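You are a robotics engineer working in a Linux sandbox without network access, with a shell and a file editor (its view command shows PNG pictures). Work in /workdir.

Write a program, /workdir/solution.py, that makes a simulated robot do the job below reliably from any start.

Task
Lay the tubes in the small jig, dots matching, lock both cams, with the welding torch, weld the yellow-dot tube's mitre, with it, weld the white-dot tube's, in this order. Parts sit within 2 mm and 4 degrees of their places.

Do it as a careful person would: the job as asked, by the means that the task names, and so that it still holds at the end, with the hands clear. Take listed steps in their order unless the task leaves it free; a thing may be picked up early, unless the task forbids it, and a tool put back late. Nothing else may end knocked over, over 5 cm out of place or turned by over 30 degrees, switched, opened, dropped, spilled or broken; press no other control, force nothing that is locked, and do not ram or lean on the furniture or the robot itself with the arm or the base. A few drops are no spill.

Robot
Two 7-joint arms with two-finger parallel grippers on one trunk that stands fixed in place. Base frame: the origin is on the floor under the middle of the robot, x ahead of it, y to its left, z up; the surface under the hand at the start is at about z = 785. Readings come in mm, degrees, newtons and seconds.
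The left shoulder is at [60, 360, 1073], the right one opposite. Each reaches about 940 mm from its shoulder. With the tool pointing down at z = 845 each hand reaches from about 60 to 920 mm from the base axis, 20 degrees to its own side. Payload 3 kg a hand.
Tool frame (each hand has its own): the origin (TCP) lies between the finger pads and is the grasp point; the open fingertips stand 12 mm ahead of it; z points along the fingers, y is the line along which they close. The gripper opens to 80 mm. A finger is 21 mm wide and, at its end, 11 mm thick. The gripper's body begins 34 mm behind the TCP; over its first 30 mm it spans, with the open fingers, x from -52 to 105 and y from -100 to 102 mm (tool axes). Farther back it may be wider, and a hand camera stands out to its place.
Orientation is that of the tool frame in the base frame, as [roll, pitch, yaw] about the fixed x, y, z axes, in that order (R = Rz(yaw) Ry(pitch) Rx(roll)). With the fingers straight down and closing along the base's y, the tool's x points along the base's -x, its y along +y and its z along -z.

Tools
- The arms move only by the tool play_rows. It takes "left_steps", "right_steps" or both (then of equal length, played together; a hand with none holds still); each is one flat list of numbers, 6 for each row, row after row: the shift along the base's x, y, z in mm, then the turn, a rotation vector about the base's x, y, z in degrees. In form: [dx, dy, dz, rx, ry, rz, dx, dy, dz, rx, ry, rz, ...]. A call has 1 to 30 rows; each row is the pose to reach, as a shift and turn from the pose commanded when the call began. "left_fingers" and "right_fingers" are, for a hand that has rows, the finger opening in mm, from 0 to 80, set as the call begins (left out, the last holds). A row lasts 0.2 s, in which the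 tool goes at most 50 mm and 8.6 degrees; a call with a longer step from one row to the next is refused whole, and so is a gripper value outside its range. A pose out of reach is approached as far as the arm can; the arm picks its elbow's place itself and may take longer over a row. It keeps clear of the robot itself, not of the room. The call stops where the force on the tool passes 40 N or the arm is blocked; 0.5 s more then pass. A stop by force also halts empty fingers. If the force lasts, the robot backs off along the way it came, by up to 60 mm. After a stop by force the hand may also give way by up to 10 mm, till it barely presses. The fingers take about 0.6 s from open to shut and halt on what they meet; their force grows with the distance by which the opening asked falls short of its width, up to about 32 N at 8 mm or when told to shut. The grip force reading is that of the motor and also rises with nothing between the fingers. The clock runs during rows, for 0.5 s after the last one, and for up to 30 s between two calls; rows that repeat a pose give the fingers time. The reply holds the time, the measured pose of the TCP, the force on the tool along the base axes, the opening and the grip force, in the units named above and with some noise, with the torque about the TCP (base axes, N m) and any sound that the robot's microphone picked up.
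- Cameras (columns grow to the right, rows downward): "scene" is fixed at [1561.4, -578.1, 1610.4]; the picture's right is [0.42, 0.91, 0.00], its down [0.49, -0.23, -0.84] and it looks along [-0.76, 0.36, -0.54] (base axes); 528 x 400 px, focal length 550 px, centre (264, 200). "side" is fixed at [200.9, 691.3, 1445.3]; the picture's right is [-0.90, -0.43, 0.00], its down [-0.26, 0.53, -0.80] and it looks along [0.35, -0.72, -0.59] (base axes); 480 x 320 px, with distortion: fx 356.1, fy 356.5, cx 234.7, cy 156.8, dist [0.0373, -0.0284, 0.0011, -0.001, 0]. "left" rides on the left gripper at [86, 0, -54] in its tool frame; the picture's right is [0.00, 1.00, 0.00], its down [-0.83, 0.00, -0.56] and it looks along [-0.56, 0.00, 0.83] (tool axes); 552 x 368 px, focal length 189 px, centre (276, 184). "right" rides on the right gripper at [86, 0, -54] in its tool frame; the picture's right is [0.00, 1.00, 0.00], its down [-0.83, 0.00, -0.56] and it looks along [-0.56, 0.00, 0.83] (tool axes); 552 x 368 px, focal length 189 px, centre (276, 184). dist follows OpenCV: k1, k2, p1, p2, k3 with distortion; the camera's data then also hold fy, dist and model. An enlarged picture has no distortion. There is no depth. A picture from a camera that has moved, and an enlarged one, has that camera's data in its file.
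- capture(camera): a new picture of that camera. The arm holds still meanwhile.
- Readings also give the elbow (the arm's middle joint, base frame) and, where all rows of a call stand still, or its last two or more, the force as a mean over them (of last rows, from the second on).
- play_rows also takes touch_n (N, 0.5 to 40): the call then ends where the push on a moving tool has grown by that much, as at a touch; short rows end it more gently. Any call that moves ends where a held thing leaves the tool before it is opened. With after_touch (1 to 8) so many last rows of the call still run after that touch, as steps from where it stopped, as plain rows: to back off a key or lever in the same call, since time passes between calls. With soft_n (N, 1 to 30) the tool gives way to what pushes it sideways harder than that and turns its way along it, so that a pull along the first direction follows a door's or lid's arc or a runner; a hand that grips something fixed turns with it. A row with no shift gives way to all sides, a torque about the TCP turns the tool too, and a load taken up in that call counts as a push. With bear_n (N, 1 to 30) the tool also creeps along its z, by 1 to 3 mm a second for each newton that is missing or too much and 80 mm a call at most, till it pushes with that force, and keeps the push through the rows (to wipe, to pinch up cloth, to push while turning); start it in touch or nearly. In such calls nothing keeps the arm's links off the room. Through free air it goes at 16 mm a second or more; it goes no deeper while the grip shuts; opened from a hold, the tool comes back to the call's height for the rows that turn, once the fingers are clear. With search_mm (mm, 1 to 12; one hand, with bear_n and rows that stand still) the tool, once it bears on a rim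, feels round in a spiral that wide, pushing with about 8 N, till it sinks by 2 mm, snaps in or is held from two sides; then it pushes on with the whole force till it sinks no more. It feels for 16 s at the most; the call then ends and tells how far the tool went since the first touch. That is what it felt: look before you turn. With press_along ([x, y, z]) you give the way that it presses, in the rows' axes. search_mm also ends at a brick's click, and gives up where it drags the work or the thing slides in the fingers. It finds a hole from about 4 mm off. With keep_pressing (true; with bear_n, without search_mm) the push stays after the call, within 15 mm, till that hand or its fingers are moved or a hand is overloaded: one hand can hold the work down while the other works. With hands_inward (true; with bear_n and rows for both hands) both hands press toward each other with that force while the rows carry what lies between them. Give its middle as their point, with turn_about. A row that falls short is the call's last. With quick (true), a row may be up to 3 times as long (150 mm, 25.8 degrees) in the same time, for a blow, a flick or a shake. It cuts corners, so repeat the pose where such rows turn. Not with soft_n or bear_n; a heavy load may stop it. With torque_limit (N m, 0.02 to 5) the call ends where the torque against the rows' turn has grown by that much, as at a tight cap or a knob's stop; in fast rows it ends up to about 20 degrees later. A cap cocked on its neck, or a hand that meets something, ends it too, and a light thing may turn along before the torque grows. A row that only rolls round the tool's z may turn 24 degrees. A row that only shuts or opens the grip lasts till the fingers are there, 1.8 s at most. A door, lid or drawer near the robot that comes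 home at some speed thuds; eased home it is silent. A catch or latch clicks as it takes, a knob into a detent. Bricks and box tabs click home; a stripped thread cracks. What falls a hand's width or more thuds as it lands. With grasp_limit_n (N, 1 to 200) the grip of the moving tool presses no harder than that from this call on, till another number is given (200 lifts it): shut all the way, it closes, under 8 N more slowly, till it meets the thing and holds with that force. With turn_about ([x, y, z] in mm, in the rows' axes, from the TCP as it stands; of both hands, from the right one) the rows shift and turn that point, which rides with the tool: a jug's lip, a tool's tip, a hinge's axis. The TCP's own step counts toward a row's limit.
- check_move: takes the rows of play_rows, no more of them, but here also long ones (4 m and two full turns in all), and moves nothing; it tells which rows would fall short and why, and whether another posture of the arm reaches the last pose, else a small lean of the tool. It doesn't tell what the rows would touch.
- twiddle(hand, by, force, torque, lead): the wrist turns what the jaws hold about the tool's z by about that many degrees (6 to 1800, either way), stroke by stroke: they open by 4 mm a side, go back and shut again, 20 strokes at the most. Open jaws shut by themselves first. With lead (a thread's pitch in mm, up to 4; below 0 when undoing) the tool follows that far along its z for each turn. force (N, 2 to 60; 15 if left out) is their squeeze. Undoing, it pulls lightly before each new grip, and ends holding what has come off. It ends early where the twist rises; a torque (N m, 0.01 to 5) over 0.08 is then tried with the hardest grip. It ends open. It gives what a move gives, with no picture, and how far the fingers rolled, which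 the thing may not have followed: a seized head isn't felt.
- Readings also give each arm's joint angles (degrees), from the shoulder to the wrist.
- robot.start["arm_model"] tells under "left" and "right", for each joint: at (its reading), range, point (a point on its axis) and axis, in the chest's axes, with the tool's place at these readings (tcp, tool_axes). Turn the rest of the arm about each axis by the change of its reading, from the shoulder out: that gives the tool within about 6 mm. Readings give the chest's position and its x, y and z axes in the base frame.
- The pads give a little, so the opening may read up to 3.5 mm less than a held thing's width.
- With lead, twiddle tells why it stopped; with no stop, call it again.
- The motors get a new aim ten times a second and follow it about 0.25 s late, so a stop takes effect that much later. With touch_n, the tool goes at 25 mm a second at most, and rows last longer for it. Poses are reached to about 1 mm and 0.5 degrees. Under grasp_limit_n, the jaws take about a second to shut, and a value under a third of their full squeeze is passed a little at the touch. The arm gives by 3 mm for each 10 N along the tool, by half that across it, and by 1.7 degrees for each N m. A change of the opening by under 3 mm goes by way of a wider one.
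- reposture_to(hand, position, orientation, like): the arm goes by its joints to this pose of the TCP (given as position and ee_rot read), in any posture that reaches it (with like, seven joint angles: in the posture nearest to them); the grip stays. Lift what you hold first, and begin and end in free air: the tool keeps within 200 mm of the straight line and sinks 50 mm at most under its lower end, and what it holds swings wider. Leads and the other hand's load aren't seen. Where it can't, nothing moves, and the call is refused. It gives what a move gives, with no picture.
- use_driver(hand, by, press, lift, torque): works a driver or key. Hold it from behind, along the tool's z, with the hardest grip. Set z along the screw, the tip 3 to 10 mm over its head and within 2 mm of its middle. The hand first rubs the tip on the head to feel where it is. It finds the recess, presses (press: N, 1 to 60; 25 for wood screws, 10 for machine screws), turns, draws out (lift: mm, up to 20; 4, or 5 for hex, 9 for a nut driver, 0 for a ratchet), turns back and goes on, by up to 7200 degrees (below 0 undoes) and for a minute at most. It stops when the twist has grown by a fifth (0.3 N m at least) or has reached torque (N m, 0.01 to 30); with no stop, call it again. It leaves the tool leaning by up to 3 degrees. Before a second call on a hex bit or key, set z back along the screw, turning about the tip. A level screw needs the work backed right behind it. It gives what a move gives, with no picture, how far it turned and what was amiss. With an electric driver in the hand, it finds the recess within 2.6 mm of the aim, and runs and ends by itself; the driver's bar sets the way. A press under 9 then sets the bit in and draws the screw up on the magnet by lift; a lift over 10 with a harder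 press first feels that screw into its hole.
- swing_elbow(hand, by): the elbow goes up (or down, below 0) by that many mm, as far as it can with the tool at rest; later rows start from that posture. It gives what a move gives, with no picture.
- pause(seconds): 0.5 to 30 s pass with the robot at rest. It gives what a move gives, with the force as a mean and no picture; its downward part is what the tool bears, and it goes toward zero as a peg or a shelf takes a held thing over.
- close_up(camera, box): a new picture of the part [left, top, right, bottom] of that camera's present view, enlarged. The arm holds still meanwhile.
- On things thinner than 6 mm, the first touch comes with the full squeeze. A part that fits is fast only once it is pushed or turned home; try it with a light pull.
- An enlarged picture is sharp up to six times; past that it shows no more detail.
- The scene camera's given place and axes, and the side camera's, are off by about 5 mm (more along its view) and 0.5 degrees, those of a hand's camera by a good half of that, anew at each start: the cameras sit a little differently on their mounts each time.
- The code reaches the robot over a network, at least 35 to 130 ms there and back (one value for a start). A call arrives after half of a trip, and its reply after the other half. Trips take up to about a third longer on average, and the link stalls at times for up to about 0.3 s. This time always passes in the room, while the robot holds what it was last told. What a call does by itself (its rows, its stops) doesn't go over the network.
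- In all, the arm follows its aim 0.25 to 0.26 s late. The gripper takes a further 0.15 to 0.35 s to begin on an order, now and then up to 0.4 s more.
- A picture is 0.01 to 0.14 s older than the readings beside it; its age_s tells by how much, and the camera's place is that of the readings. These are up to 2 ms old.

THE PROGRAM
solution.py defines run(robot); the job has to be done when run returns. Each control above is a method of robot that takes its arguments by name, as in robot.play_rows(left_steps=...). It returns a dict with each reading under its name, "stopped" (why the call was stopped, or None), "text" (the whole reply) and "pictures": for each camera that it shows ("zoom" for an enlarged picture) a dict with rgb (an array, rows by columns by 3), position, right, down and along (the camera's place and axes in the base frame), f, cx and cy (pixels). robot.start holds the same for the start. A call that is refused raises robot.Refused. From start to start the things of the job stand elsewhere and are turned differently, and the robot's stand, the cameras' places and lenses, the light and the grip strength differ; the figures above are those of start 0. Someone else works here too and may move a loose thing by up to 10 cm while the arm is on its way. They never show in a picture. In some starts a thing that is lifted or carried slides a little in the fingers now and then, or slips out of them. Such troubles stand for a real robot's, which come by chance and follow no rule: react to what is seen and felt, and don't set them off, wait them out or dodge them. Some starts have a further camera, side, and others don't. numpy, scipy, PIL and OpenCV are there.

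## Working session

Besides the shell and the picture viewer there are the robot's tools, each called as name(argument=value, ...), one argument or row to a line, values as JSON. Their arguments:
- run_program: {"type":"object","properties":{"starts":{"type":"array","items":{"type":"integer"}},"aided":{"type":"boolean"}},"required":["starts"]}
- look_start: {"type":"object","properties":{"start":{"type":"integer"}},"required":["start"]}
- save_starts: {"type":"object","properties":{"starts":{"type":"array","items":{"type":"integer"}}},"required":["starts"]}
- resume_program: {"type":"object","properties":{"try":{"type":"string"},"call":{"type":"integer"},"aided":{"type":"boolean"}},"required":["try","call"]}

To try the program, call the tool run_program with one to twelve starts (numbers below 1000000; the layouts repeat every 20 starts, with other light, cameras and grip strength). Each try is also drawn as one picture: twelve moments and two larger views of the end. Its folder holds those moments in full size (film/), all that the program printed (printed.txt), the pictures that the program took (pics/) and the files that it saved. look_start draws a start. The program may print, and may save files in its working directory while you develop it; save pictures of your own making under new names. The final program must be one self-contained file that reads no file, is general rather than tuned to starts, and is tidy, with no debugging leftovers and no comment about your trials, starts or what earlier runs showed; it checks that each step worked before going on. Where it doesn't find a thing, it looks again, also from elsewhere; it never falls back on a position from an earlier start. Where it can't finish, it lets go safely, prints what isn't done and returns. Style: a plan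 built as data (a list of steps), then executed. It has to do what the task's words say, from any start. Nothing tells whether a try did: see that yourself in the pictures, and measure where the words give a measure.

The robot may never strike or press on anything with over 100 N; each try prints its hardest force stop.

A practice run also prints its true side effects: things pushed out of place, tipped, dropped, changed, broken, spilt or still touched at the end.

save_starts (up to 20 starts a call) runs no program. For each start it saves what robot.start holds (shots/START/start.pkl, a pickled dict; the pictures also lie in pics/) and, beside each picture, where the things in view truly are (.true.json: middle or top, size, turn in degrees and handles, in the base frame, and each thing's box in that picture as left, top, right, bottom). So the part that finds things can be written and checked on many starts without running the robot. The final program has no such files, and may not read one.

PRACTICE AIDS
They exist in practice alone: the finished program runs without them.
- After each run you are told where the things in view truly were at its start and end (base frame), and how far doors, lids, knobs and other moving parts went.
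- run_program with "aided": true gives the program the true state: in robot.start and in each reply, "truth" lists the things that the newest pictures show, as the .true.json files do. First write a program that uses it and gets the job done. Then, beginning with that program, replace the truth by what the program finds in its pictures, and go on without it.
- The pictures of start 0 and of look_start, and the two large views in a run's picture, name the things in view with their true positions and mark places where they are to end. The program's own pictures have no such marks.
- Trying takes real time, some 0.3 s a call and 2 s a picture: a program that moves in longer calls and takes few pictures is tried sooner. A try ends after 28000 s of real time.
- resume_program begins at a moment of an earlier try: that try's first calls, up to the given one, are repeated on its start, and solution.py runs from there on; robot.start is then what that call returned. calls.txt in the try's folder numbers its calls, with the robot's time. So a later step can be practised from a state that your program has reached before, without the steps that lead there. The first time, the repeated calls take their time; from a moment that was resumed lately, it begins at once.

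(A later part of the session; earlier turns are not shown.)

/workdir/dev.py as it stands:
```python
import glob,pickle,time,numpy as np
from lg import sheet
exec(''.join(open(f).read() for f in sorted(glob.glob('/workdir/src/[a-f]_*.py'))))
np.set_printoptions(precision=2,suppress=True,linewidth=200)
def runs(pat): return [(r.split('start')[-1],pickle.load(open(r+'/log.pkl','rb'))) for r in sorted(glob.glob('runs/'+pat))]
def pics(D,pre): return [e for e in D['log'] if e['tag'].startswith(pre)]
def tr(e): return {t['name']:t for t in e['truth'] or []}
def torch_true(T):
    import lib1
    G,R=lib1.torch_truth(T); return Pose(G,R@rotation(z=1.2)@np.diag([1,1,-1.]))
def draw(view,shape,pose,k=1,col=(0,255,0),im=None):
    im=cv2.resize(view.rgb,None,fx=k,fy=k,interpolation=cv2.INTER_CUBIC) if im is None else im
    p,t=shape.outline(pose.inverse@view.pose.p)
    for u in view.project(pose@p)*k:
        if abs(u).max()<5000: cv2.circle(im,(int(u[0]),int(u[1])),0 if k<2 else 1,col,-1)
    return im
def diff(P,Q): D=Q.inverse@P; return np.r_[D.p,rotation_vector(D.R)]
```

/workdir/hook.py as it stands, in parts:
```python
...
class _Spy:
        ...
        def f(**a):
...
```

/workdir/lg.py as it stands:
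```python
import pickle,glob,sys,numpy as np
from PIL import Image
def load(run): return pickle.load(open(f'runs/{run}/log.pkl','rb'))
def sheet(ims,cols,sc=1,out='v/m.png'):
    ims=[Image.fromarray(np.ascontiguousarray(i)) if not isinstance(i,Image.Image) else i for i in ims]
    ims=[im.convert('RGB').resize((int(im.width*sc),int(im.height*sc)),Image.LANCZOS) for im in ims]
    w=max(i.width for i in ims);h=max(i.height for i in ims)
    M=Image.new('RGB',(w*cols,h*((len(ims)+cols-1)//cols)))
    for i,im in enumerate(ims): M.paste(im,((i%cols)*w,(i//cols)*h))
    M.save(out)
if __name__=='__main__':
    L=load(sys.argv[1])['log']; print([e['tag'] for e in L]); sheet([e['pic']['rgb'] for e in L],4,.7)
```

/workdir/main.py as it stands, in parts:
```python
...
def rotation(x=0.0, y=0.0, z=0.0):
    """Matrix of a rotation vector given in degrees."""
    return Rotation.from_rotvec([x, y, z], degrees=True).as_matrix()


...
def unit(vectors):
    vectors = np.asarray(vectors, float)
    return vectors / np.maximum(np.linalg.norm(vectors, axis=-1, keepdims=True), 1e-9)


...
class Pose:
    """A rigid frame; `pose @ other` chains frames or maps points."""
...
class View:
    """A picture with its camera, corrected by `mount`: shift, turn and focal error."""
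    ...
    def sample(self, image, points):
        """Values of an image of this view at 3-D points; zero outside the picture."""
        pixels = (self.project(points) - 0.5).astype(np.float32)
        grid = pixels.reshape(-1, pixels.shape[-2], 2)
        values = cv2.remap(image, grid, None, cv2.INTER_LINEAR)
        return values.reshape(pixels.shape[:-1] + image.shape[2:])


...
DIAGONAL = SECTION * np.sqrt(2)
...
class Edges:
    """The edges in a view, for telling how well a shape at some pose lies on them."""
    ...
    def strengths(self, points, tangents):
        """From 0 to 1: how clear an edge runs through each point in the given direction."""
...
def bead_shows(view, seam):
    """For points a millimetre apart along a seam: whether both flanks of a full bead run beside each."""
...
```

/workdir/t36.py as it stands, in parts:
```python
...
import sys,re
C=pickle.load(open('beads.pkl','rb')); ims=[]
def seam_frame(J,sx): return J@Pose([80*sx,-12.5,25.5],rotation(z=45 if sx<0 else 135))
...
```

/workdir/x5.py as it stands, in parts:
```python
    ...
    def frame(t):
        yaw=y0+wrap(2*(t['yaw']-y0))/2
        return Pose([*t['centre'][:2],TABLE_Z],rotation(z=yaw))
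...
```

run_program(
  starts=[83,85,82,90],
  aided=true,
)

```text
start 83: the program ran to its end; ended at 432 s after 241 calls; force stops 0; side effects: none; picture: runs/037_start83/film.png
truly, at the start (base frame, mm): mitred bar middle [680.0, 133.0, 797.0], turned -114.0 degrees; yellow-dot tube middle [576.0, 53.0, 797.0], turned -177.0 degrees; white-dot tube middle [631.0, 307.0, 797.0], turned -77.0 degrees; welding torch middle [641.0, -416.0, 801.0], turned -4.0 degrees; torch trigger middle [652.0, -396.0, 802.0], turned to -0.0 degrees (shut 0.0, open 8.0); butt joint plate middle [814.0, 290.0, 787.0], turned -90.0 degrees; gas nozzle middle [519.0, -531.0, 800.0], turned -4.0 degrees; butt joint plate middle [866.0, 290.0, 787.0], turned -90.0 degrees; yellow cam lever middle [610.0, -40.0, 811.0], turned to 90.0 degrees (shut 0.0, open 90.0); angle bracket middle [837.0, -150.0, 804.0], turned -90.0 degrees; box section offcut middle [880.0, 492.0, 812.0], turned 0.0 degrees; fillet base plate middle [820.0, -150.0, 787.0], turned -90.0 degrees; white cam lever middle [720.0, -40.0, 811.0], turned to 90.0 degrees (shut 0.0, open 90.0)
truly, at the end (base frame, mm): mitred bar middle [680.0, 133.0, 797.0], turned -114.0 degrees; yellow-dot tube middle [576.0, 53.0, 797.0], turned -177.0 degrees; white-dot tube middle [631.0, 307.0, 797.0], turned -77.0 degrees; welding torch middle [722.0, -207.0, 988.0], turned 3.0 degrees; torch trigger middle [731.0, -210.0, 1008.0], turned to -0.0 degrees (shut 0.0, open 8.0); gas nozzle middle [610.0, -187.0, 864.0], turned 3.0 degrees; angle bracket middle [837.0, -150.0, 804.0], turned -90.0 degrees; fillet base plate middle [820.0, -150.0, 787.0], turned -90.0 degrees; white cam lever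 middle [720.0, -40.0, 811.0], turned to 90.0 degrees (shut 0.0, open 90.0); channel offcut middle [860.0, 56.0, 810.0], turned -92.0 degrees; yellow cam lever middle [610.0, -40.0, 811.0], turned to 90.0 degrees (shut 0.0, open 90.0); channel offcut middle [860.0, -21.0, 810.0], turned -90.0 degrees; near frame rail middle [996.0, -108.0, 869.0], turned -90.0 degrees; near clamp arm middle [1019.0, -381.0, 900.0], turned to 1.3 degrees (shut 0.0, open 85.0); near clamp handle middle [1051.0, -381.0, 950.0], turned to -0.0 degrees (shut 0.0, open 60.0); torch cable middle [1007.0, -488.0, 960.0]
truly, parts that move: torch trigger turns from 0 (shut) to 8 (open) degrees: -0 at the start, -0 to 3.1 on the way, -0 at the end; yellow cam lever turns from 0 (shut) to 90 (open) degrees: 90 at the start, 90 to 90 on the way, 90 at the end; white cam lever turns from 0 (shut) to 90 (open) degrees: 90 at the start, 90 to 90 on the way, 90 at the end; near clamp arm turns from 0 (shut) to 85 (open) degrees: 1.3 at the start, 1.3 to 1.3 on the way, 1.3 at the end; near clamp handle turns from 0 (shut) to 60 (open) degrees: -0 at the start, -0 to -0 on the way, -0 at the end; first ram pusher slides from 0 (shut) to 25 (open) mm: 21.7 at the start, 21.7 to 21.7 on the way, 21.7 at the end
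grip 33.5 twist -4.1
dl 0 move -0.1 T [0.067, 0.015, 0.197] Fz -1.11 sd 0.012 back/pass -0.0/-0.6 -0.3/-2.8 -0.1/-2.6 Ty after -0.009 twist -2.7
dl 4 move -0.6 T [0.066, 0.051, 0.169] Fz -0.71 sd 0.014 back/pass -0.5/-5.9 -0.4/-0.5 -0.3/-0.5 Ty after 0.037 twist -0.5
dl -4 move -0.4 T [0.079, -0.021, 0.242] Fz -0.79 sd 0.019 back/pass 0.0/0.3 0.0/0.1 0.0/0.0 Ty after -0.051 twist -0.5
dl 8 move -0.3 T [0.055, 0.114, 0.117] Fz -1.14 sd 0.034 back/pass -0.5/-1.8 -0.6/-1.4 -0.4/-1.0 Ty after 0.086 twist 1.2
The job is done.

start 85: the program ran to its end; ended at 427 s after 241 calls; force stops 0; side effects: none; picture: runs/037_start85/film.png
truly, at the start (base frame, mm): mitred bar middle [549.0, 204.0, 797.0], turned 66.0 degrees; yellow-dot tube middle [653.0, 379.0, 797.0], turned 34.0 degrees; white-dot tube middle [515.0, 375.0, 797.0], turned -80.0 degrees; welding torch middle [592.0, -313.0, 801.0], turned -2.0 degrees; torch trigger middle [603.0, -294.0, 802.0], turned to -0.0 degrees (shut 0.0, open 8.0); angle bracket middle [787.0, -50.0, 804.0], turned -90.0 degrees; white cam lever middle [670.0, 60.0, 811.0], turned to 90.0 degrees (shut 0.0, open 90.0); yellow cam lever middle [560.0, 60.0, 811.0], turned to 90.0 degrees (shut 0.0, open 90.0); fillet base plate middle [770.0, -50.0, 787.0], turned -90.0 degrees; channel offcut middle [810.0, 79.0, 810.0], turned -90.0 degrees; near frame rail middle [946.0, -8.0, 869.0], turned -90.0 degrees; butt joint plate middle [764.0, 390.0, 787.0], turned -90.0 degrees; near clamp arm middle [969.0, -281.0, 900.0], turned to 1.3 degrees (shut 0.0, open 85.0); near clamp handle middle [1001.0, -281.0, 950.0], turned to -0.0 degrees (shut 0.0, open 60.0); gas nozzle middle [473.0, -431.0, 800.0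], turned -2.0 degrees
truly, at the end (base frame, mm): mitred bar middle [549.0, 204.0, 797.0], turned 66.0 degrees; yellow-dot tube middle [653.0, 379.0, 797.0], turned 34.0 degrees; white-dot tube middle [515.0, 375.0, 797.0], turned -80.0 degrees; welding torch middle [671.0, -112.0, 987.0], turned 1.0 degrees; torch trigger middle [680.0, -117.0, 1007.0], turned to -0.0 degrees (shut 0.0, open 8.0); gas nozzle middle [560.0, -85.0, 864.0], turned 1.0 degrees; angle bracket middle [787.0, -50.0, 804.0], turned -90.0 degrees; fillet base plate middle [770.0, -50.0, 787.0], turned -90.0 degrees; white cam lever middle [670.0, 60.0, 811.0], turned to 90.0 degrees (shut 0.0, open 90.0); yellow cam lever middle [560.0, 60.0, 811.0], turned to 90.0 degrees (shut 0.0, open 90.0); channel offcut middle [810.0, 156.0, 810.0], turned -92.0 degrees; channel offcut middle [810.0, 79.0, 810.0], turned -90.0 degrees; near frame rail middle [946.0, -8.0, 869.0], turned -90.0 degrees; near clamp arm middle [969.0, -281.0, 900.0], turned to 1.3 degrees (shut 0.0, open 85.0); near clamp handle middle [1001.0, -281.0, 950.0], turned to -0.0 degrees (shut 0.0, open 60.0); torch cable middle [941.0, -397.0, 949.0]
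truly, parts that move: torch trigger turns from 0 (shut) to 8 (open) degrees: -0 at the start, -0 to 2.9 on the way, -0 at the end; white cam lever turns from 0 (shut) to 90 (open) degrees: 90 at the start, 90 to 90 on the way, 90 at the end; yellow cam lever turns from 0 (shut) to 90 (open) degrees: 90 at the start, 90 to 90 on the way, 90 at the end; near clamp arm turns from 0 (shut) to 85 (open) degrees: 1.3 at the start, 1.3 to 1.3 on the way, 1.3 at the end; near clamp handle turns from 0 (shut) to 60 (open) degrees: -0 at the start, -0 to -0 on the way, -0 at the end; first ram pusher slides from 0 (shut) to 25 (open) mm: 21.7 at the start, 21.7 to 21.7 on the way, 21.7 at the end
grip 31.8 twist -3.2
dl 0 move -0.2 T [0.054, 0.022, 0.226] Fz -0.42 sd 0.014 back/pass -0.2/-0.5 -0.3/-1.2 -0.2/-0.4 Ty after -0.015 twist -2.4
dl 4 move -0.5 T [0.043, 0.071, 0.172] Fz -0.58 sd 0.023 back/pass -0.5/-1.5 -0.1/-0.2 -0.0/-0.1 Ty after 0.038 twist -1.5
dl -4 move -0.4 T [0.06, -0.041, 0.251] Fz -0.62 sd 0.019 back/pass -0.1/-0.1 -0.0/-0.0 -0.0/-0.0 Ty after -0.064 twist -1.3
dl 8 move -0.3 T [0.037, 0.118, 0.127] Fz -0.99 sd 0.017 back/pass -0.3/-0.3 -0.2/-0.4 -0.2/-0.1 Ty after 0.100 twist -0.9
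The job is done.

start 82: the program ran to its end; ended at 433 s after 241 calls; force stops 0; side effects: none; picture: runs/037_start82/film.png
truly, at the start (base frame, mm): mitred bar middle [501.0, 124.0, 797.0], turned 60.0 degrees; yellow-dot tube middle [414.0, 231.0, 797.0], turned -156.0 degrees; white-dot tube middle [556.0, 271.0, 797.0], turned -43.0 degrees; welding torch middle [498.0, -421.0, 801.0], turned -4.0 degrees; butt joint plate middle [664.0, 290.0, 787.0], turned -90.0 degrees; butt joint plate middle [716.0, 290.0, 787.0], turned -90.0 degrees; angle bracket middle [687.0, -150.0, 804.0], turned -90.0 degrees; fillet base plate middle [670.0, -150.0, 787.0], turned -90.0 degrees; white cam lever middle [570.0, -40.0, 811.0], turned to 90.0 degrees (shut 0.0, open 90.0); box section offcut middle [730.0, 492.0, 812.0], turned 0.0 degrees; near frame rail middle [846.0, -108.0, 869.0], turned -90.0 degrees; torch trigger middle [509.0, -402.0, 802.0], turned to -0.0 degrees (shut 0.0, open 8.0); yellow cam lever middle [460.0, -40.0, 811.0], turned to 90.0 degrees (shut 0.0, open 90.0); channel offcut middle [710.0, -21.0, 810.0], turned -90.0 degrees; near clamp handle middle [901.0, -381.0, 950.0], turned to -0.0 degrees (shut 0.0, open 60.0); near clamp arm middle [869.0, -381.0, 900.0], turned to 1.3 degrees (shut 0.0, open 85.0)
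truly, at the end (base frame, mm): mitred bar middle [501.0, 124.0, 797.0], turned 60.0 degrees; yellow-dot tube middle [414.0, 231.0, 797.0], turned -156.0 degrees; white-dot tube middle [556.0, 271.0, 797.0], turned -43.0 degrees; welding torch middle [570.0, -207.0, 990.0], turned 4.0 degrees; torch trigger middle [578.0, -211.0, 1010.0], turned to -0.0 degrees (shut 0.0, open 8.0); gas nozzle middle [459.0, -188.0, 865.0], turned 4.0 degrees; angle bracket middle [687.0, -150.0, 804.0], turned -90.0 degrees; fillet base plate middle [670.0, -150.0, 787.0], turned -90.0 degrees; white cam lever middle [570.0, -40.0, 811.0], turned to 90.0 degrees (shut 0.0, open 90.0); yellow cam lever middle [460.0, -40.0, 811.0], turned to 90.0 degrees (shut 0.0, open 90.0); channel offcut middle [710.0, 56.0, 810.0], turned -92.0 degrees; channel offcut middle [710.0, -21.0, 810.0], turned -90.0 degrees; near frame rail middle [846.0, -108.0, 869.0], turned -90.0 degrees; near clamp arm middle [869.0, -381.0, 900.0], turned to 1.3 degrees (shut 0.0, open 85.0); near clamp handle middle [901.0, -381.0, 950.0], turned to -0.0 degrees (shut 0.0, open 60.0); torch cable middle [828.0, -481.0, 950.0]
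truly, parts that move: white cam lever turns from 0 (shut) to 90 (open) degrees: 90 at the start, 90 to 90 on the way, 90 at the end; torch trigger turns from 0 (shut) to 8 (open) degrees: -0 at the start, -0 to 2.5 on the way, -0 at the end; yellow cam lever turns from 0 (shut) to 90 (open) degrees: 90 at the start, 90 to 90 on the way, 90 at the end; near clamp handle turns from 0 (shut) to 60 (open) degrees: -0 at the start, -0 to -0 on the way, -0 at the end; near clamp arm turns from 0 (shut) to 85 (open) degrees: 1.3 at the start, 1.3 to 1.3 on the way, 1.3 at the end; first ram pusher slides from 0 (shut) to 25 (open) mm: 21.7 at the start, 21.7 to 21.7 on the way, 21.7 at the end
grip 35.6 twist -2.7
dl 0 move -0.0 T [0.054, -0.025, 0.248] Fz -0.90 sd 0.012 back/pass -0.1/0.1 -0.1/-0.1 0.0/-0.1 Ty after -0.031 twist -2.6
dl 4 move 0.0 T [0.057, 0.042, 0.211] Fz -0.60 sd 0.017 back/pass -0.4/-0.2 -0.3/-0.5 -0.3/-0.6 Ty after 0.010 twist -2.0
dl -4 move -0.3 T [0.039, -0.066, 0.261] Fz -0.86 sd 0.015 back/pass 0.1/0.4 -0.0/0.0 0.0/0.1 Ty after -0.069 twist -2.1
dl 8 move 0.1 T [0.033, 0.087, 0.189] Fz -0.60 sd 0.019 back/pass -0.7/-0.8 -0.8/-1.3 -0.7/-2.6 Ty after 0.050 twist -0.3
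The job is done.

start 90: the program ran to its end; ended at 432 s after 244 calls; force stops 0; side effects: none; picture: runs/037_start90/film.png
truly, at the start (base frame, mm): mitred bar middle [603.0, 272.0, 797.0], turned 104.0 degrees; yellow-dot tube middle [582.0, 437.0, 797.0], turned -164.0 degrees; white-dot tube middle [591.0, 357.0, 797.0], turned -170.0 degrees; welding torch middle [631.0, -313.0, 802.0], turned 3.0 degrees; yellow cam lever middle [610.0, 110.0, 811.0], turned to 90.0 degrees (shut 0.0, open 90.0); torch trigger middle [640.0, -292.0, 802.0], turned to -0.0 degrees (shut 0.0, open 8.0); white cam lever middle [720.0, 110.0, 811.0], turned to 90.0 degrees (shut 0.0, open 90.0); angle bracket middle [837.0, 0.0, 804.0], turned -90.0 degrees; fillet base plate middle [820.0, 0.0, 787.0], turned -90.0 degrees
truly, at the end (base frame, mm): mitred bar middle [603.0, 272.0, 797.0], turned 104.0 degrees; yellow-dot tube middle [582.0, 437.0, 797.0], turned -164.0 degrees; white-dot tube middle [591.0, 357.0, 797.0], turned -170.0 degrees; welding torch middle [718.0, -43.0, 996.0], turned 1.0 degrees; torch trigger middle [726.0, -46.0, 1016.0], turned to -0.0 degrees (shut 0.0, open 8.0); gas nozzle middle [608.0, -27.0, 870.0], turned 1.0 degrees; white cam lever middle [720.0, 110.0, 811.0], turned to 90.0 degrees (shut 0.0, open 90.0); angle bracket middle [837.0, 0.0, 804.0], turned -90.0 degrees; channel offcut middle [860.0, 206.0, 810.0], turned -92.0 degrees; yellow cam lever middle [610.0, 110.0, 811.0], turned to 90.0 degrees (shut 0.0, open 90.0); fillet base plate middle [820.0, 0.0, 787.0], turned -90.0 degrees; channel offcut middle [860.0, 129.0, 810.0], turned -90.0 degrees; near frame rail middle [996.0, 42.0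, 869.0], turned -90.0 degrees; near clamp arm middle [1019.0, -231.0, 900.0], turned to 1.3 degrees (shut 0.0, open 85.0); near clamp handle middle [1051.0, -231.0, 950.0], turned to -0.0 degrees (shut 0.0, open 60.0); torch cable middle [1042.0, -294.0, 978.0]
truly, parts that move: yellow cam lever turns from 0 (shut) to 90 (open) degrees: 90 at the start, 90 to 90 on the way, 90 at the end; torch trigger turns from 0 (shut) to 8 (open) degrees: -0 at the start, -0 to 2.5 on the way, -0 at the end; white cam lever turns from 0 (shut) to 90 (open) degrees: 90 at the start, 90 to 90 on the way, 90 at the end; near clamp arm turns from 0 (shut) to 85 (open) degrees: 1.3 at the start, 1.3 to 1.3 on the way, 1.3 at the end; wire speed dial turns from 0 (shut) to 240 (open) degrees: 120 at the start, 120 to 120 on the way, 120 at the end; near clamp handle turns from 0 (shut) to 60 (open) degrees: -0 at the start, -0 to -0 on the way, -0 at the end; first ram pusher slides from 0 (shut) to 25 (open) mm: 21.7 at the start, 21.7 to 21.7 on the way, 21.7 at the end
grip 25.4 twist 4.7
dl 0 move -0.0 T [0.04, 0.013, 0.188] Fz -0.66 sd 0.019 back/pass -0.0/0.0 -0.0/-0.0 -0.0/-0.0 Ty after -0.001 twist 4.7
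dl 4 move -0.1 T [0.036, 0.056, 0.157] Fz -1.11 sd 0.018 back/pass -0.0/-0.1 -0.0/-0.0 -0.0/-19.2 Ty after 0.034 twist 8.7
dl -4 move -0.1 T [0.065, -0.026, 0.169] Fz -1.00 sd 0.026 back/pass 0.0/0.1 0.0/0.0 0.0/-0.0 Ty after -0.024 twist 8.6
dl 8 move -0.2 T [0.005, 0.106, 0.078] Fz -1.88 sd 0.018 back/pass -0.5/-0.3 -0.4/-0.4 -0.4/-0.1 Ty after 0.104 twist 9.3
The job is done.
```

```bash
cd /workdir; for r in runs/037_*; do echo $r; cat $r/printed.txt; done
```

```text
runs/037_start82
grip 35.6 twist -2.7
dl 0 move -0.0 T [0.054, -0.025, 0.248] Fz -0.90 sd 0.012 back/pass -0.1/0.1 -0.1/-0.1 0.0/-0.1 Ty after -0.031 twist -2.6
dl 4 move 0.0 T [0.057, 0.042, 0.211] Fz -0.60 sd 0.017 back/pass -0.4/-0.2 -0.3/-0.5 -0.3/-0.6 Ty after 0.010 twist -2.0
dl -4 move -0.3 T [0.039, -0.066, 0.261] Fz -0.86 sd 0.015 back/pass 0.1/0.4 -0.0/0.0 0.0/0.1 Ty after -0.069 twist -2.1
dl 8 move 0.1 T [0.033, 0.087, 0.189] Fz -0.60 sd 0.019 back/pass -0.7/-0.8 -0.8/-1.3 -0.7/-2.6 Ty after 0.050 twist -0.3
The job is done.
runs/037_start83
grip 33.5 twist -4.1
dl 0 move -0.1 T [0.067, 0.015, 0.197] Fz -1.11 sd 0.012 back/pass -0.0/-0.6 -0.3/-2.8 -0.1/-2.6 Ty after -0.009 twist -2.7
dl 4 move -0.6 T [0.066, 0.051, 0.169] Fz -0.71 sd 0.014 back/pass -0.5/-5.9 -0.4/-0.5 -0.3/-0.5 Ty after 0.037 twist -0.5
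dl -4 move -0.4 T [0.079, -0.021, 0.242] Fz -0.79 sd 0.019 back/pass 0.0/0.3 0.0/0.1 0.0/0.0 Ty after -0.051 twist -0.5
dl 8 move -0.3 T [0.055, 0.114, 0.117] Fz -1.14 sd 0.034 back/pass -0.5/-1.8 -0.6/-1.4 -0.4/-1.0 Ty after 0.086 twist 1.2
The job is done.
runs/037_start85
grip 31.8 twist -3.2
dl 0 move -0.2 T [0.054, 0.022, 0.226] Fz -0.42 sd 0.014 back/pass -0.2/-0.5 -0.3/-1.2 -0.2/-0.4 Ty after -0.015 twist -2.4
dl 4 move -0.5 T [0.043, 0.071, 0.172] Fz -0.58 sd 0.023 back/pass -0.5/-1.5 -0.1/-0.2 -0.0/-0.1 Ty after 0.038 twist -1.5
dl -4 move -0.4 T [0.06, -0.041, 0.251] Fz -0.62 sd 0.019 back/pass -0.1/-0.1 -0.0/-0.0 -0.0/-0.0 Ty after -0.064 twist -1.3
dl 8 move -0.3 T [0.037, 0.118, 0.127] Fz -0.99 sd 0.017 back/pass -0.3/-0.3 -0.2/-0.4 -0.2/-0.1 Ty after 0.100 twist -0.9
The job is done.
runs/037_start90
grip 25.4 twist 4.7
dl 0 move -0.0 T [0.04, 0.013, 0.188] Fz -0.66 sd 0.019 back/pass -0.0/0.0 -0.0/-0.0 -0.0/-0.0 Ty after -0.001 twist 4.7
dl 4 move -0.1 T [0.036, 0.056, 0.157] Fz -1.11 sd 0.018 back/pass -0.0/-0.1 -0.0/-0.0 -0.0/-19.2 Ty after 0.034 twist 8.7
dl -4 move -0.1 T [0.065, -0.026, 0.169] Fz -1.00 sd 0.026 back/pass 0.0/0.1 0.0/0.0 0.0/-0.0 Ty after -0.024 twist 8.6
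dl 8 move -0.2 T [0.005, 0.106, 0.078] Fz -1.88 sd 0.018 back/pass -0.5/-0.3 -0.4/-0.4 -0.4/-0.1 Ty after 0.104 twist 9.3
The job is done.
```

```bash
cd /workdir && cp -r src old/src_037 && cat > t37.py <<'EOF'
from dev import *
import sys,re
C=pickle.load(open('beads.pkl','rb')); ims=[]
def seam_frame(J,sx): return J@Pose([80*sx,-12.5,25.5],rotation(z=45 if sx<0 else 135))
def ridge(scores, cost):
    """The best path through the rows of a table, as one column for each row, and its score."""
    columns = np.arange(scores.shape[1])
    steps = cost * np.abs(columns[:, None] - columns) ** 1.5
    totals, origins = scores[0], []
    for row in scores[1:]:
        origins.append((totals - steps).argmax(1))
        totals = row + (totals - steps).max(1)
    path = [totals.argmax()]
    for origin in origins[::-1]:
        path.append(origin[path[-1]])
    return np.array(path[::-1]), totals.max()
def outline(view,frame):
    step=0.2
    along,aside=np.arange(-2,DIAGONAL+2,step),np.arange(-40,41)*step
    grid=np.stack(np.broadcast_arrays(along[:,None],aside,0),-1)
    shade=cv2.GaussianBlur(np.log(view.sample(view.rgb.astype(np.float32),frame@grid)+25),(0,0),1.2)
    gx,gy=(cv2.Sobel(shade,-1,*o,scale=1/8) for o in((1,0),(0,1)))
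    g=np.sqrt((gx**2+0.5*gy**2).mean(2)); g=g/(g+K)
    r=np.arange(5,31); found=[]
    for c in range(34,47):
        a,b=g[:,c-r],g[:,c+r]
        p,sc=ridge(np.sqrt(a*b)+REW*r*step,0.04); i=np.arange(len(p))
        found.append((sc,c,r[p]*step,np.minimum(a,b)[i,p]))
    sc,c,w,q=max(found,key=lambda f:f[0])
    return along,(c-40)*step,w,q
K=float(sys.argv[2]); REW=float(sys.argv[3])
for key,e in C.items():
    if not re.search(sys.argv[1],key): continue
    v=View(e['pic'],e['mount']); J=Pose(*e['jig']); sx=-1 if 'yellow' in e['tag'] else 1
    F=seam_frame(J,sx); al,c,w,q=outline(v,F); k=0.11
    S,A=np.arange(-5,41,k),np.arange(-7.5,7.5,k)
    im=v.sample(v.rgb,F@np.stack(np.broadcast_arrays(S[None],A[:,None],0),-1)).astype(np.float32); lo,hi=np.percentile(im,[1,99.5]); im=np.clip((im-lo)/(hi-lo)*255,0,255).astype(np.uint8)
    for s,x in list(zip(al,w))[::3]:
        for y in(c-x,c+x): cv2.circle(im,(int((s+5)/k),int((y+7.5)/k)),1,(255,0,0),-1)
    spots=np.arange(2,34.)
    r=np.array([np.hypot(al-s,w).min() for s in spots]); Q=np.array([q[abs(al-s)<1.5].mean() for s in spots])
    sh=bead_shows(v,F@np.c_[spots,0*spots,0*spots])
    print('%-10s'%key,'c %+.1f'%c,''.join('#' if x>3.7 else '+' if x>3.4 else '-' if x>3 else '.' for x in r),'min mid %.1f'%r[2:-2].min(),''.join(str(int(x*10)) for x in Q),''.join('#' if x else '.' for x in sh))
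    cv2.putText(im,key,(2,14),0,.5,(0,255,0),2); ims.append(im)
sheet(ims,4,1)
EOF
python3 t37.py '.' 0.012 0.05
```

```text
26/14y271  c +0.0 ..-#################++++######## min mid 3.2 78877777777777787778888787788888 ################################
26/14w305  c -0.6 ################################ min mid 3.8 66667788888888888888888888888888 ################################
26/3y278   c +0.8 .-############################## min mid 3.8 77777777776677777777777777787778 ################################
26/3w315   c +0.8 ##++++-----++++++++++++++++###+- min mid 3.2 77778899998888888888888888888888 ################################
27/41y198  c +0.4 -+#######+-....-################ min mid 2.6 77776667778888777777777777777778 ################################
27/41w264  c -0.8 ..-############################# min mid 3.1 76677778888888888888888888888888 ################################
27/49y194  c +0.6 +############################### min mid 4.0 77776666677777777777777778888888 ################################
27/49w257  c +0.0 ...-############################ min mid 2.7 77777778888888888888888888888888 ...#############################
34/80y171  c +0.0 +#############################+. min mid 3.8 77777777777777788888878888888887 ################################
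34/80w207  c -0.6 ###############################- min mid 4.0 66777788888888888888888888888888 ################################
34/81y203  c +0.0 +############################### min mid 4.0 77766666667777778887788888888888 ################################
34/81w239  c -0.4 ##############################-. min mid 4.0 66677788888888888888888888888888 ################################
34/82y178  c +0.2 ########+-....-+#############-.. min mid 2.6 88887666667887777777777888877788 ################################
34/82w220  c +0.0 ##############################-. min mid 3.9 66677888888888888888888888888888 ################################
34/83y228  c +0.0 ####-........................... min mid 1.0 88876678888888888888888888887642 ######..........................
34/83y231  c +0.0 ####+........................... min mid 1.0 66777777888888788888888888888531 ######..........................
34/83y270  c -0.8 ############################++-. min mid 3.4 77777888888888888888888778888877 ################################
34/83w328  c +0.4 ####+++++++++++++++++++++#####+- min mid 3.4 77777888888888888888888888888888 ################################
34/84y303  c -0.2 +############################### min mid 4.0 88877777777777777787777777888888 ################################
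34/84w336  c -0.6 -############################### min mid 4.0 66677778888888888888888888888888 ################################
34/85y277  c -0.2 ############################--.. min mid 3.1 88876666676666777777777778777888 ################################
34/85w313  c -0.6 ##############################-. min mid 3.7 66667788888888888888888888888888 ################################
34/87y212  c +0.8 +############################### min mid 4.0 77776666677777777778888778888878 ################################
34/87w273  c -0.2 ##############################+. min mid 4.0 66678888888888888888888888888888 ..##############################
34/90y185  c -0.2 ..............+###############-. min mid 1.8 88877777777777777777877777778888 ....###.....####################
34/90y188  c +0.0 ...+#-........-##########++###-. min mid 1.6 88877887767777677888777788778888 ....###.....####################
34/90y233  c -0.4 +##########++###########++++##-. min mid 3.4 77777777777788777777887777777787 ################################
34/90w272  c -0.6 --+############################# min mid 3.6 77777788888888888888888888888888 ################################
35/82s223  c +0.6 ###########################+---+ min mid 3.2 88888888888787777788877777777787 ################################
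35/82s262  c +0.6 ...+####+++++################### min mid 2.7 67887777888888888888888888888888 ...#############################
35/82s265  c +0.0 ########+++++################### min mid 3.4 45787777889877777777777877777888 ################################
35/82s298  c +0.8 ....-+++++++++++++++++++++++++++ min mid 1.7 35789999999999999999999999999999 ....############...#............
35/82s301  c +0.4 ++++++++++++++++++++++++++++++++ min mid 3.4 35799999999999999999999999999999 ..##############################
```

```bash
cd /workdir && cat > t38.py <<'EOF'
from dev import *
import sys,re
C=pickle.load(open('beads.pkl','rb'))
def seam_frame(J,sx): return J@Pose([80*sx,-12.5,25.5],rotation(z=45 if sx<0 else 135))
blur,lo=float(sys.argv[2]),float(sys.argv[3])
for key,e in C.items():
    if not re.search(sys.argv[1],key): continue
    v=View(e['pic'],e['mount']); J=Pose(*e['jig']); sx=-1 if 'yellow' in e['tag'] else 1
    F=seam_frame(J,sx); s=np.arange(-1.5,37.1,0.5); seam=F@np.c_[s,0*s,0*s]
    ahead = unit(seam[-1] - seam[0])
    aside = np.outer([-1, 1], np.arange(lo, 5.6, 0.25))[..., None] * np.cross([0, 0, 1.0], ahead)
    points = seam[:, None, None] + aside
    fl = Edges(v, blur).strengths(points, ahead + 0 * points).max(2)
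    ch=lambda x:' ' if x<.1 else '.' if x<.2 else '-' if x<.3 else '#'
    print('%-10s|'%key+''.join(ch(x) for x in fl.max(1))+'|  |'+''.join(ch(x) for x in fl.min(1))+'|')
EOF
python3 t38.py . 1.5 3.3
```

```text
26/14y271 | .     #####################################################################..|  | .       #### #############################################################-  |
26/14w305 |#-.##########################################################################.|  |   .##########################.#. ####################.#################-.-.# |
26/3y278  | .   #######################################################################. |  | .   -###############.## ########################################.#######  .  |
26/3w315  |# ########################################################################  . |  |  #########################################################.###### ###.-..    |
27/41y198 |  -#############################.##########################################-..|  |  . ############--##########   . -######################################## .  |
27/41w264 | .-.#######################################################################...|  |  - ###.##########################.######################################-    |
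27/49y194 |..#####################################################################.##   .|  |  ############## -#####--################-##################..########  #.    |
27/49w257 |  .......###################################################################. |  |        . # #########- ##################################### ###############. |
34/80y171 |...################################################################### ...    |  |.  ################################################################### ..     |
34/80w207 |-#--###################################################################-#..   |  |.....############-####################################################-       |
34/81y203 |.#######################################################################.##.. |  |  - ##################-################################################# .... |
34/81w239 |.-####################################################################        |  | .. ####-.  ################# ###########################.###########-        |
34/82y178 |-#############################.######################################## .     |  | -##############.###########.- -.####################################         |
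34/82w220 | #-##################################################################.#..    .|  |  -.######..# ###-###########################.####################.## #       |
34/83y228 |###################.- #   #   ####### ##  # ## #  #  .  #   ###   .           |  |.####### #### ##### .                                                         |
34/83y231 |-#####################    ##  # #  ## ####   .   -##--  .-  # ## #            |  | #################                                                            |
34/83y270 |.#########################################################################....|  | -######-##### ## ###################  ###-###  ##### #### #####.#######.-.   |
34/83w328 |. #########################################################################.-.|  |   .#########- ######################################-#############.-###-..   |
34/84y303 | .#########################################################################-. |  |  . ################-##-###-###############################################.. |
34/84w336 |.##.##########-############################################################...|  | -. ##########-.# ########################################################.   |
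34/85y277 |. ####################################################################.       |  |  .########-####-####-############################################-##         |
34/85w313 |#################################################################-#####       |  |  -########### ##################################################. #.         |
34/87y212 | .#########################################################################.. |  |  . ####-######.#####-################################################. .     |
34/87w273 |.#-################################################################### -      |  |   .###--- ####################### ##################################         |
34/90y185 |   .###### .#############  -.##########################################.. ..  |  |       --      ###   .#    .   ## ###################################  ..     |
34/90y188 |      .####..############# #.#########################################-       |  |               ###  # -    ..  #.  ##################################         |
34/90y233 |  ###########################-########################################--. .   |  |    ############-######### ##.### .################################### .      |
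34/90w272 |  -.########################################################################  |  |  . ####-#############################.## ####################### ####### -#  |
35/82s223 | -##########################################################################..|  |  ############################################################...  ###### ..  |
35/82s262 |  ..     ######################.############################################-#|  |         -#-#####-##  -#-###... #####################.##.#################  .#|
35/82s265 | .-. - # #############-##################################-#################.# |  |  .      ############  #######..#####################  ##-###############-- . |
35/82s298 |     ...  #   ############################################################    |  |              #####-##-.-#- -##..##..##-.-#. ##-.-#-.-#. .#  -#- -#- -##      |
35/82s301 |. -    ## ###############################################################-#   |  |           #############################################################      |
```

```bash
cd /workdir && python3 - <<'EOF'
s=open('t37.py').read()
s=s.replace("""    shade=cv2.GaussianBlur(np.log(view.sample(view.rgb.astype(np.float32),frame@grid)+25),(0,0),1.2)
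""","""    shade=np.log(view.sample(view.rgb.astype(np.float32),frame@grid)+25)
    shade=cv2.GaussianBlur(shade,(0,0),1.2)-HP*cv2.GaussianBlur(shade,(0,0),3.5)
""").replace("K=float(sys.argv[2]);","HP=float(sys.argv[4]); K=float(sys.argv[2]);").replace(",''.join(str(int(x*10)) for x in Q),''.join('#' if x else '.' for x in sh))",",end='\\n' if len(ims)%2 else '   ')")
open('t37.py','w').write(s)
EOF
python3 t37.py '.' 0.006 0.1 1; echo; echo; python3 t37.py '.' 0.008 0.15 0.8
```

```text
26/14y271  c -0.2 .+############################## min mid 3.8   26/14w305  c -0.2 ################################ min mid 4.2
26/3y278   c +0.6 ################################ min mid 3.8   26/3w315   c +0.2 ################################ min mid 3.8
27/41y198  c +0.2 ##########+---+################# min mid 3.2   27/41w264  c -0.4 ################################ min mid 4.2
27/49y194  c +0.4 ################################ min mid 4.0   27/49w257  c +0.2 ..############################## min mid 3.8
34/80y171  c -0.2 ###############################- min mid 3.8   34/80w207  c -0.2 ###############################- min mid 4.4
34/81y203  c +0.0 ################################ min mid 4.0   34/81w239  c -0.4 ##############################+. min mid 4.0
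34/82y178  c +0.2 ###########+++################+. min mid 3.4   34/82w220  c +0.4 ##############################-. min mid 4.1
34/83y228  c -0.8 ######-......................... min mid 1.6   34/83y231  c -0.4 ######-......................... min mid 1.2
34/83y270  c -0.6 ###############################+ min mid 4.3   34/83w328  c -0.2 ################################ min mid 3.8
34/84y303  c -0.2 ################################ min mid 4.2   34/84w336  c +0.0 ################################ min mid 4.4
34/85y277  c -0.2 ##############################-. min mid 4.0   34/85w313  c -0.2 ##############################-. min mid 4.0
34/87y212  c +0.6 ################################ min mid 4.0   34/87w273  c +0.2 ###############################. min mid 4.4
34/90y185  c -0.2 ..-+##+-.---+#################-. min mid 3.0   34/90y188  c -0.2 ######+------+################+. min mid 3.2
34/90y233  c -0.4 ##############################+. min mid 4.0   34/90w272  c -0.6 ################################ min mid 3.8
35/82s223  c +0.6 ############################++## min mid 3.6   35/82s262  c +0.6 .-######+++++################### min mid 3.4
35/82s265  c -0.2 ########+++++################### min mid 3.4   35/82s298  c +1.0 ################################ min mid 3.8
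35/82s301  c +0.4 ################################ min mid 4.0   

26/14y271  c +0.0 ####################+++######### min mid 3.6   26/14w305  c -0.6 ################################ min mid 3.8
26/3y278   c +0.6 ########++###################### min mid 3.6   26/3w315   c +0.2 ################################ min mid 3.8
27/41y198  c +0.2 -#########+-.-+################# min mid 3.0   27/41w264  c -0.6 ################################ min mid 4.0
27/49y194  c +0.4 ################################ min mid 4.0   27/49w257  c +0.2 +############################### min mid 3.8
34/80y171  c -0.2 ###############################- min mid 3.8   34/80w207  c -0.6 ###############################- min mid 4.0
34/81y203  c +0.0 ################################ min mid 4.0   34/81w239  c -0.4 ##############################+. min mid 4.0
34/82y178  c +0.2 ###########+++################+. min mid 3.4   34/82w220  c +0.0 ##############################-. min mid 3.9
34/83y228  c -0.4 ################################ min mid 5.2   34/83y231  c +0.2 ################################ min mid 5.0
34/83y270  c -1.0 ################################ min mid 4.6   34/83w328  c -0.2 ################################ min mid 3.8
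34/84y303  c -0.2 ################################ min mid 4.0   34/84w336  c -0.4 ################################ min mid 4.0
34/85y277  c -0.2 ##############################+. min mid 4.0   34/85w313  c -0.6 ##############################-. min mid 3.8
34/87y212  c +0.6 ################################ min mid 4.0   34/87w273  c -0.2 ###############################. min mid 4.0
34/90y185  c -0.2 ..-+##########################-. min mid 3.2   34/90y188  c -0.2 ##########++++################+. min mid 3.4
34/90y233  c -0.4 ##############################+. min mid 4.0   34/90w272  c -0.6 ################################ min mid 3.8
35/82s223  c +0.6 ############################++## min mid 3.6   35/82s262  c +0.6 ########+++++################### min mid 3.4
35/82s265  c -0.2 ########+++++################### min mid 3.4   35/82s298  c +0.8 ###+++++++++++++++++++++++++++++ min mid 3.4
35/82s301  c +0.8 ################################ min mid 3.8   
```

View /workdir/v/m.png

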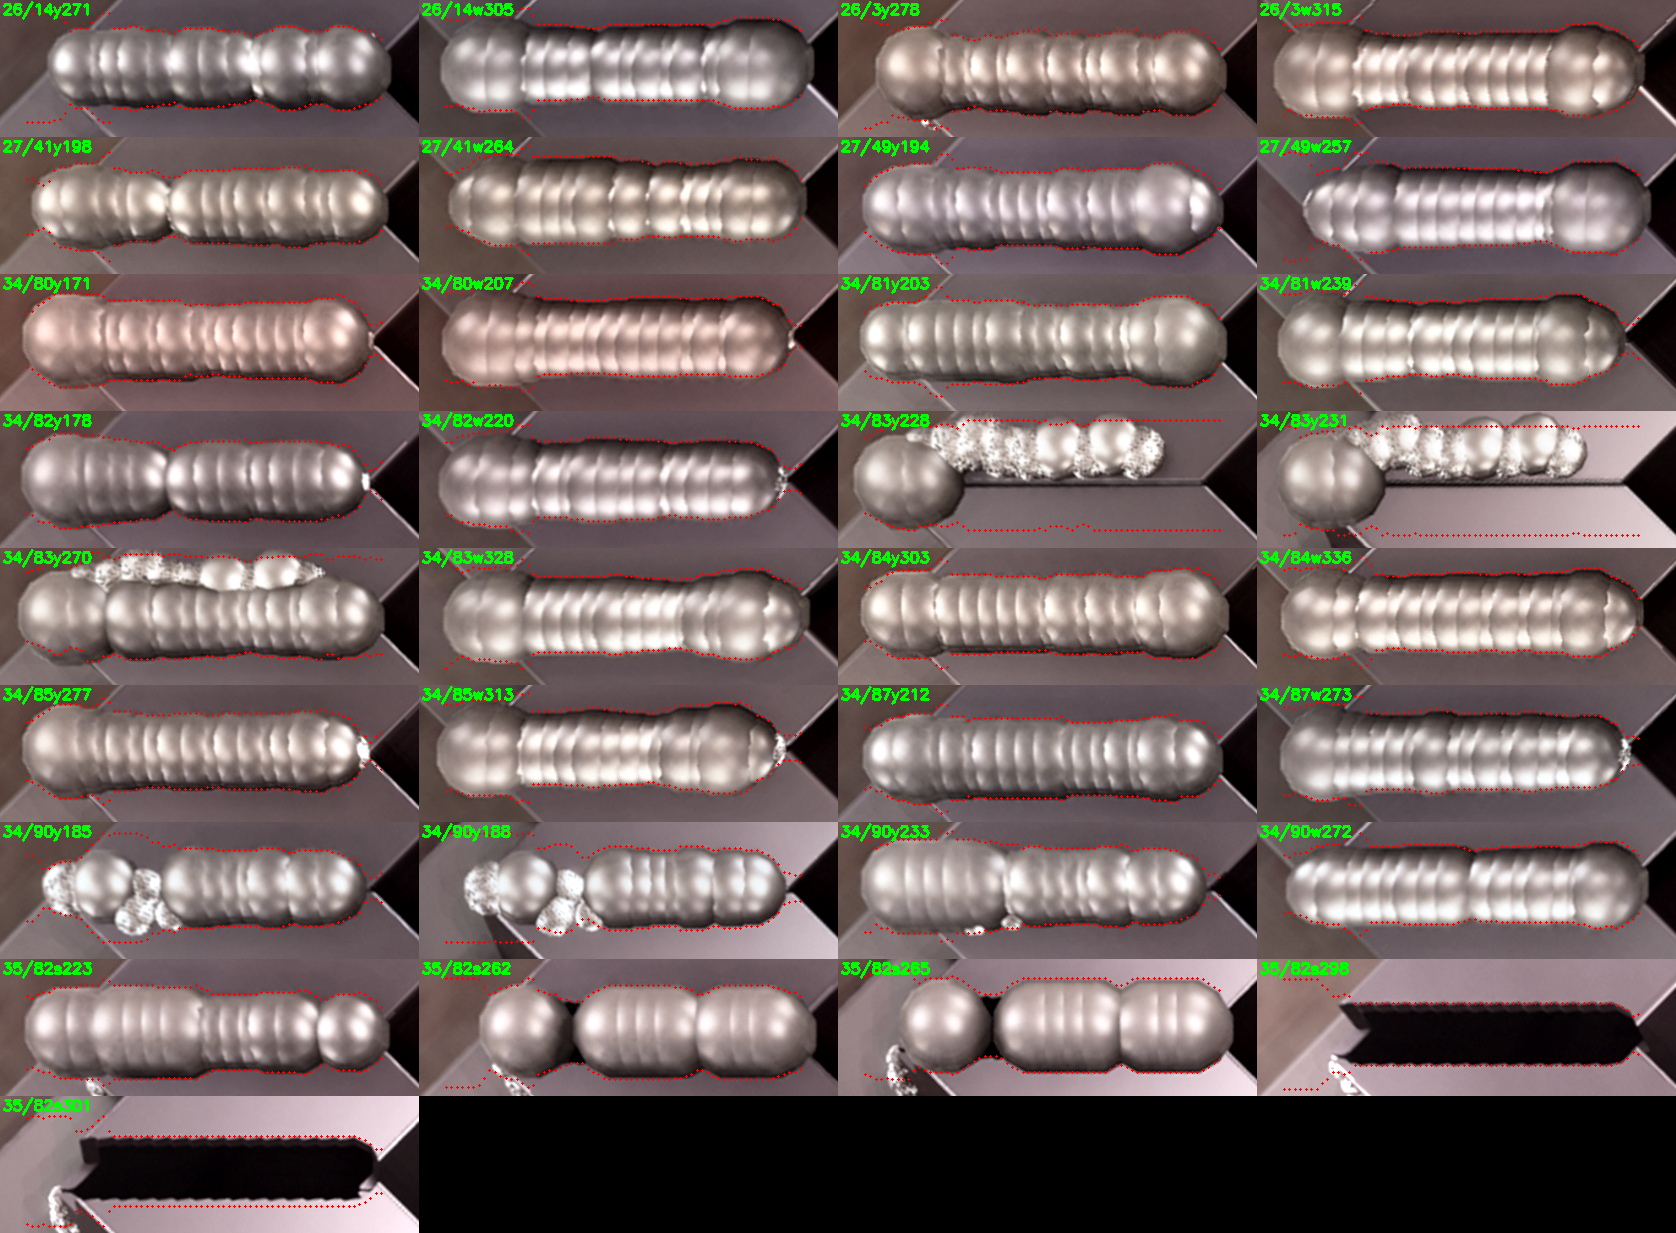

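```bash
cd /workdir && sed -i 's/REW\*r\*step,0.04)/REW*r*step,float(sys.argv[5]))/' t37.py; for a in "0.006 0.05 1 0.02" "0.008 0.03 1 0.02" ; do echo "== $a"; python3 t37.py '^2|^34|s223' $a; echo; done
```

```text
== 0.006 0.05 1 0.02
26/14y271  c +0.0 ..-#################+++######### min mid 3.2   26/14w305  c -0.6 ############++################## min mid 3.6
26/3y278   c +0.6 .+####+-.-+##################### min mid 3.0   26/3w315   c +0.2 ################################ min mid 3.8
27/41y198  c +0.2 -#####--.--....+################ min mid 2.6   27/41w264  c -0.6 ################################ min mid 3.8
27/49y194  c +0.4 ################################ min mid 3.8   27/49w257  c +0.2 ..############################## min mid 3.8
34/80y171  c -0.2 ###############################- min mid 3.8   34/80w207  c -0.6 ###############################- min mid 4.0
34/81y203  c +0.0 +############################### min mid 3.8   34/81w239  c -0.4 ##############################+. min mid 4.0
34/82y178  c +0.2 ##########+---################+. min mid 3.2   34/82w220  c -0.2 ##########+###################-. min mid 3.6
34/83y228  c +0.0 ####-........................... min mid 1.0   34/83y231  c +0.0 ####-........................... min mid 1.0
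34/83y270  c +0.4 ##################++++########## min mid 3.6   34/83w328  c -0.2 ################################ min mid 3.8
34/84y303  c -0.2 ################################ min mid 4.0   34/84w336  c -0.6 .+############################## min mid 4.0
34/85y277  c +0.0 #######+-.....-+##############-. min mid 3.0   34/85w313  c -0.6 #############################+.. min mid 3.7
34/87y212  c +0.6 +############################### min mid 3.8   34/87w273  c -0.2 ##############################+. min mid 4.0
34/90y185  c -0.2 ..-+#+-.......-###############-. min mid 1.6   34/90y188  c -0.4 ...-+-........+###############-. min mid 1.3
34/90y233  c -0.4 ##############################+. min mid 4.0   34/90w272  c -0.6 ################################ min mid 3.8
35/82s223  c +0.6 ###########################++++# min mid 3.4   
== 0.008 0.03 1 0.02
26/14y271  c +0.0 ..-+################+++######### min mid 3.1   26/14w305  c -0.6 ...+#######+++################## min mid 2.7
26/3y278   c +0.6 .+####+-.-+##################### min mid 3.0   26/3w315   c +0.2 ################################ min mid 3.8
27/41y198  c +0.2 -+####--.--....-###############+ min mid 2.6   27/41w264  c -0.8 ...-############################ min mid 2.6
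27/49y194  c +0.4 ################################ min mid 3.8   27/49w257  c +0.0 ...-#####################++##### min mid 2.7
34/80y171  c -0.2 ###############################. min mid 3.8   34/80w207  c -0.8 ###############################- min mid 3.8
34/81y203  c +0.0 +###+------##################### min mid 3.2   34/81w239  c -0.4 ##############################+. min mid 3.8
34/82y178  c +0.2 ##########-...-+#############+-. min mid 2.6   34/82w220  c -0.2 .-########+###################.. min mid 3.6
34/83y228  c +0.0 ####-........................... min mid 1.0   34/83y231  c +0.0 ####-........................... min mid 1.0
34/83y270  c +0.2 ###############+--------++###### min mid 3.2   34/83w328  c -0.2 ################################ min mid 3.8
34/84y303  c -0.2 ################################ min mid 4.0   34/84w336  c -0.6 ....+########################### min mid 1.9
34/85y277  c +0.0 #######+-.....--#############+.. min mid 2.8   34/85w313  c -0.6 #############################+.. min mid 3.7
34/87y212  c +0.6 +############################### min mid 3.8   34/87w273  c -0.4 ##############################+. min mid 3.8
34/90y185  c -0.2 ....--.........+##############-. min mid 1.6   34/90y188  c -0.4 ....--.........-##############-. min mid 1.0
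34/90y233  c -0.4 ##############################+. min mid 4.0   34/90w272  c -0.8 ...-############################ min mid 2.6
35/82s223  c +0.6 ###########################++++# min mid 3.4   
```

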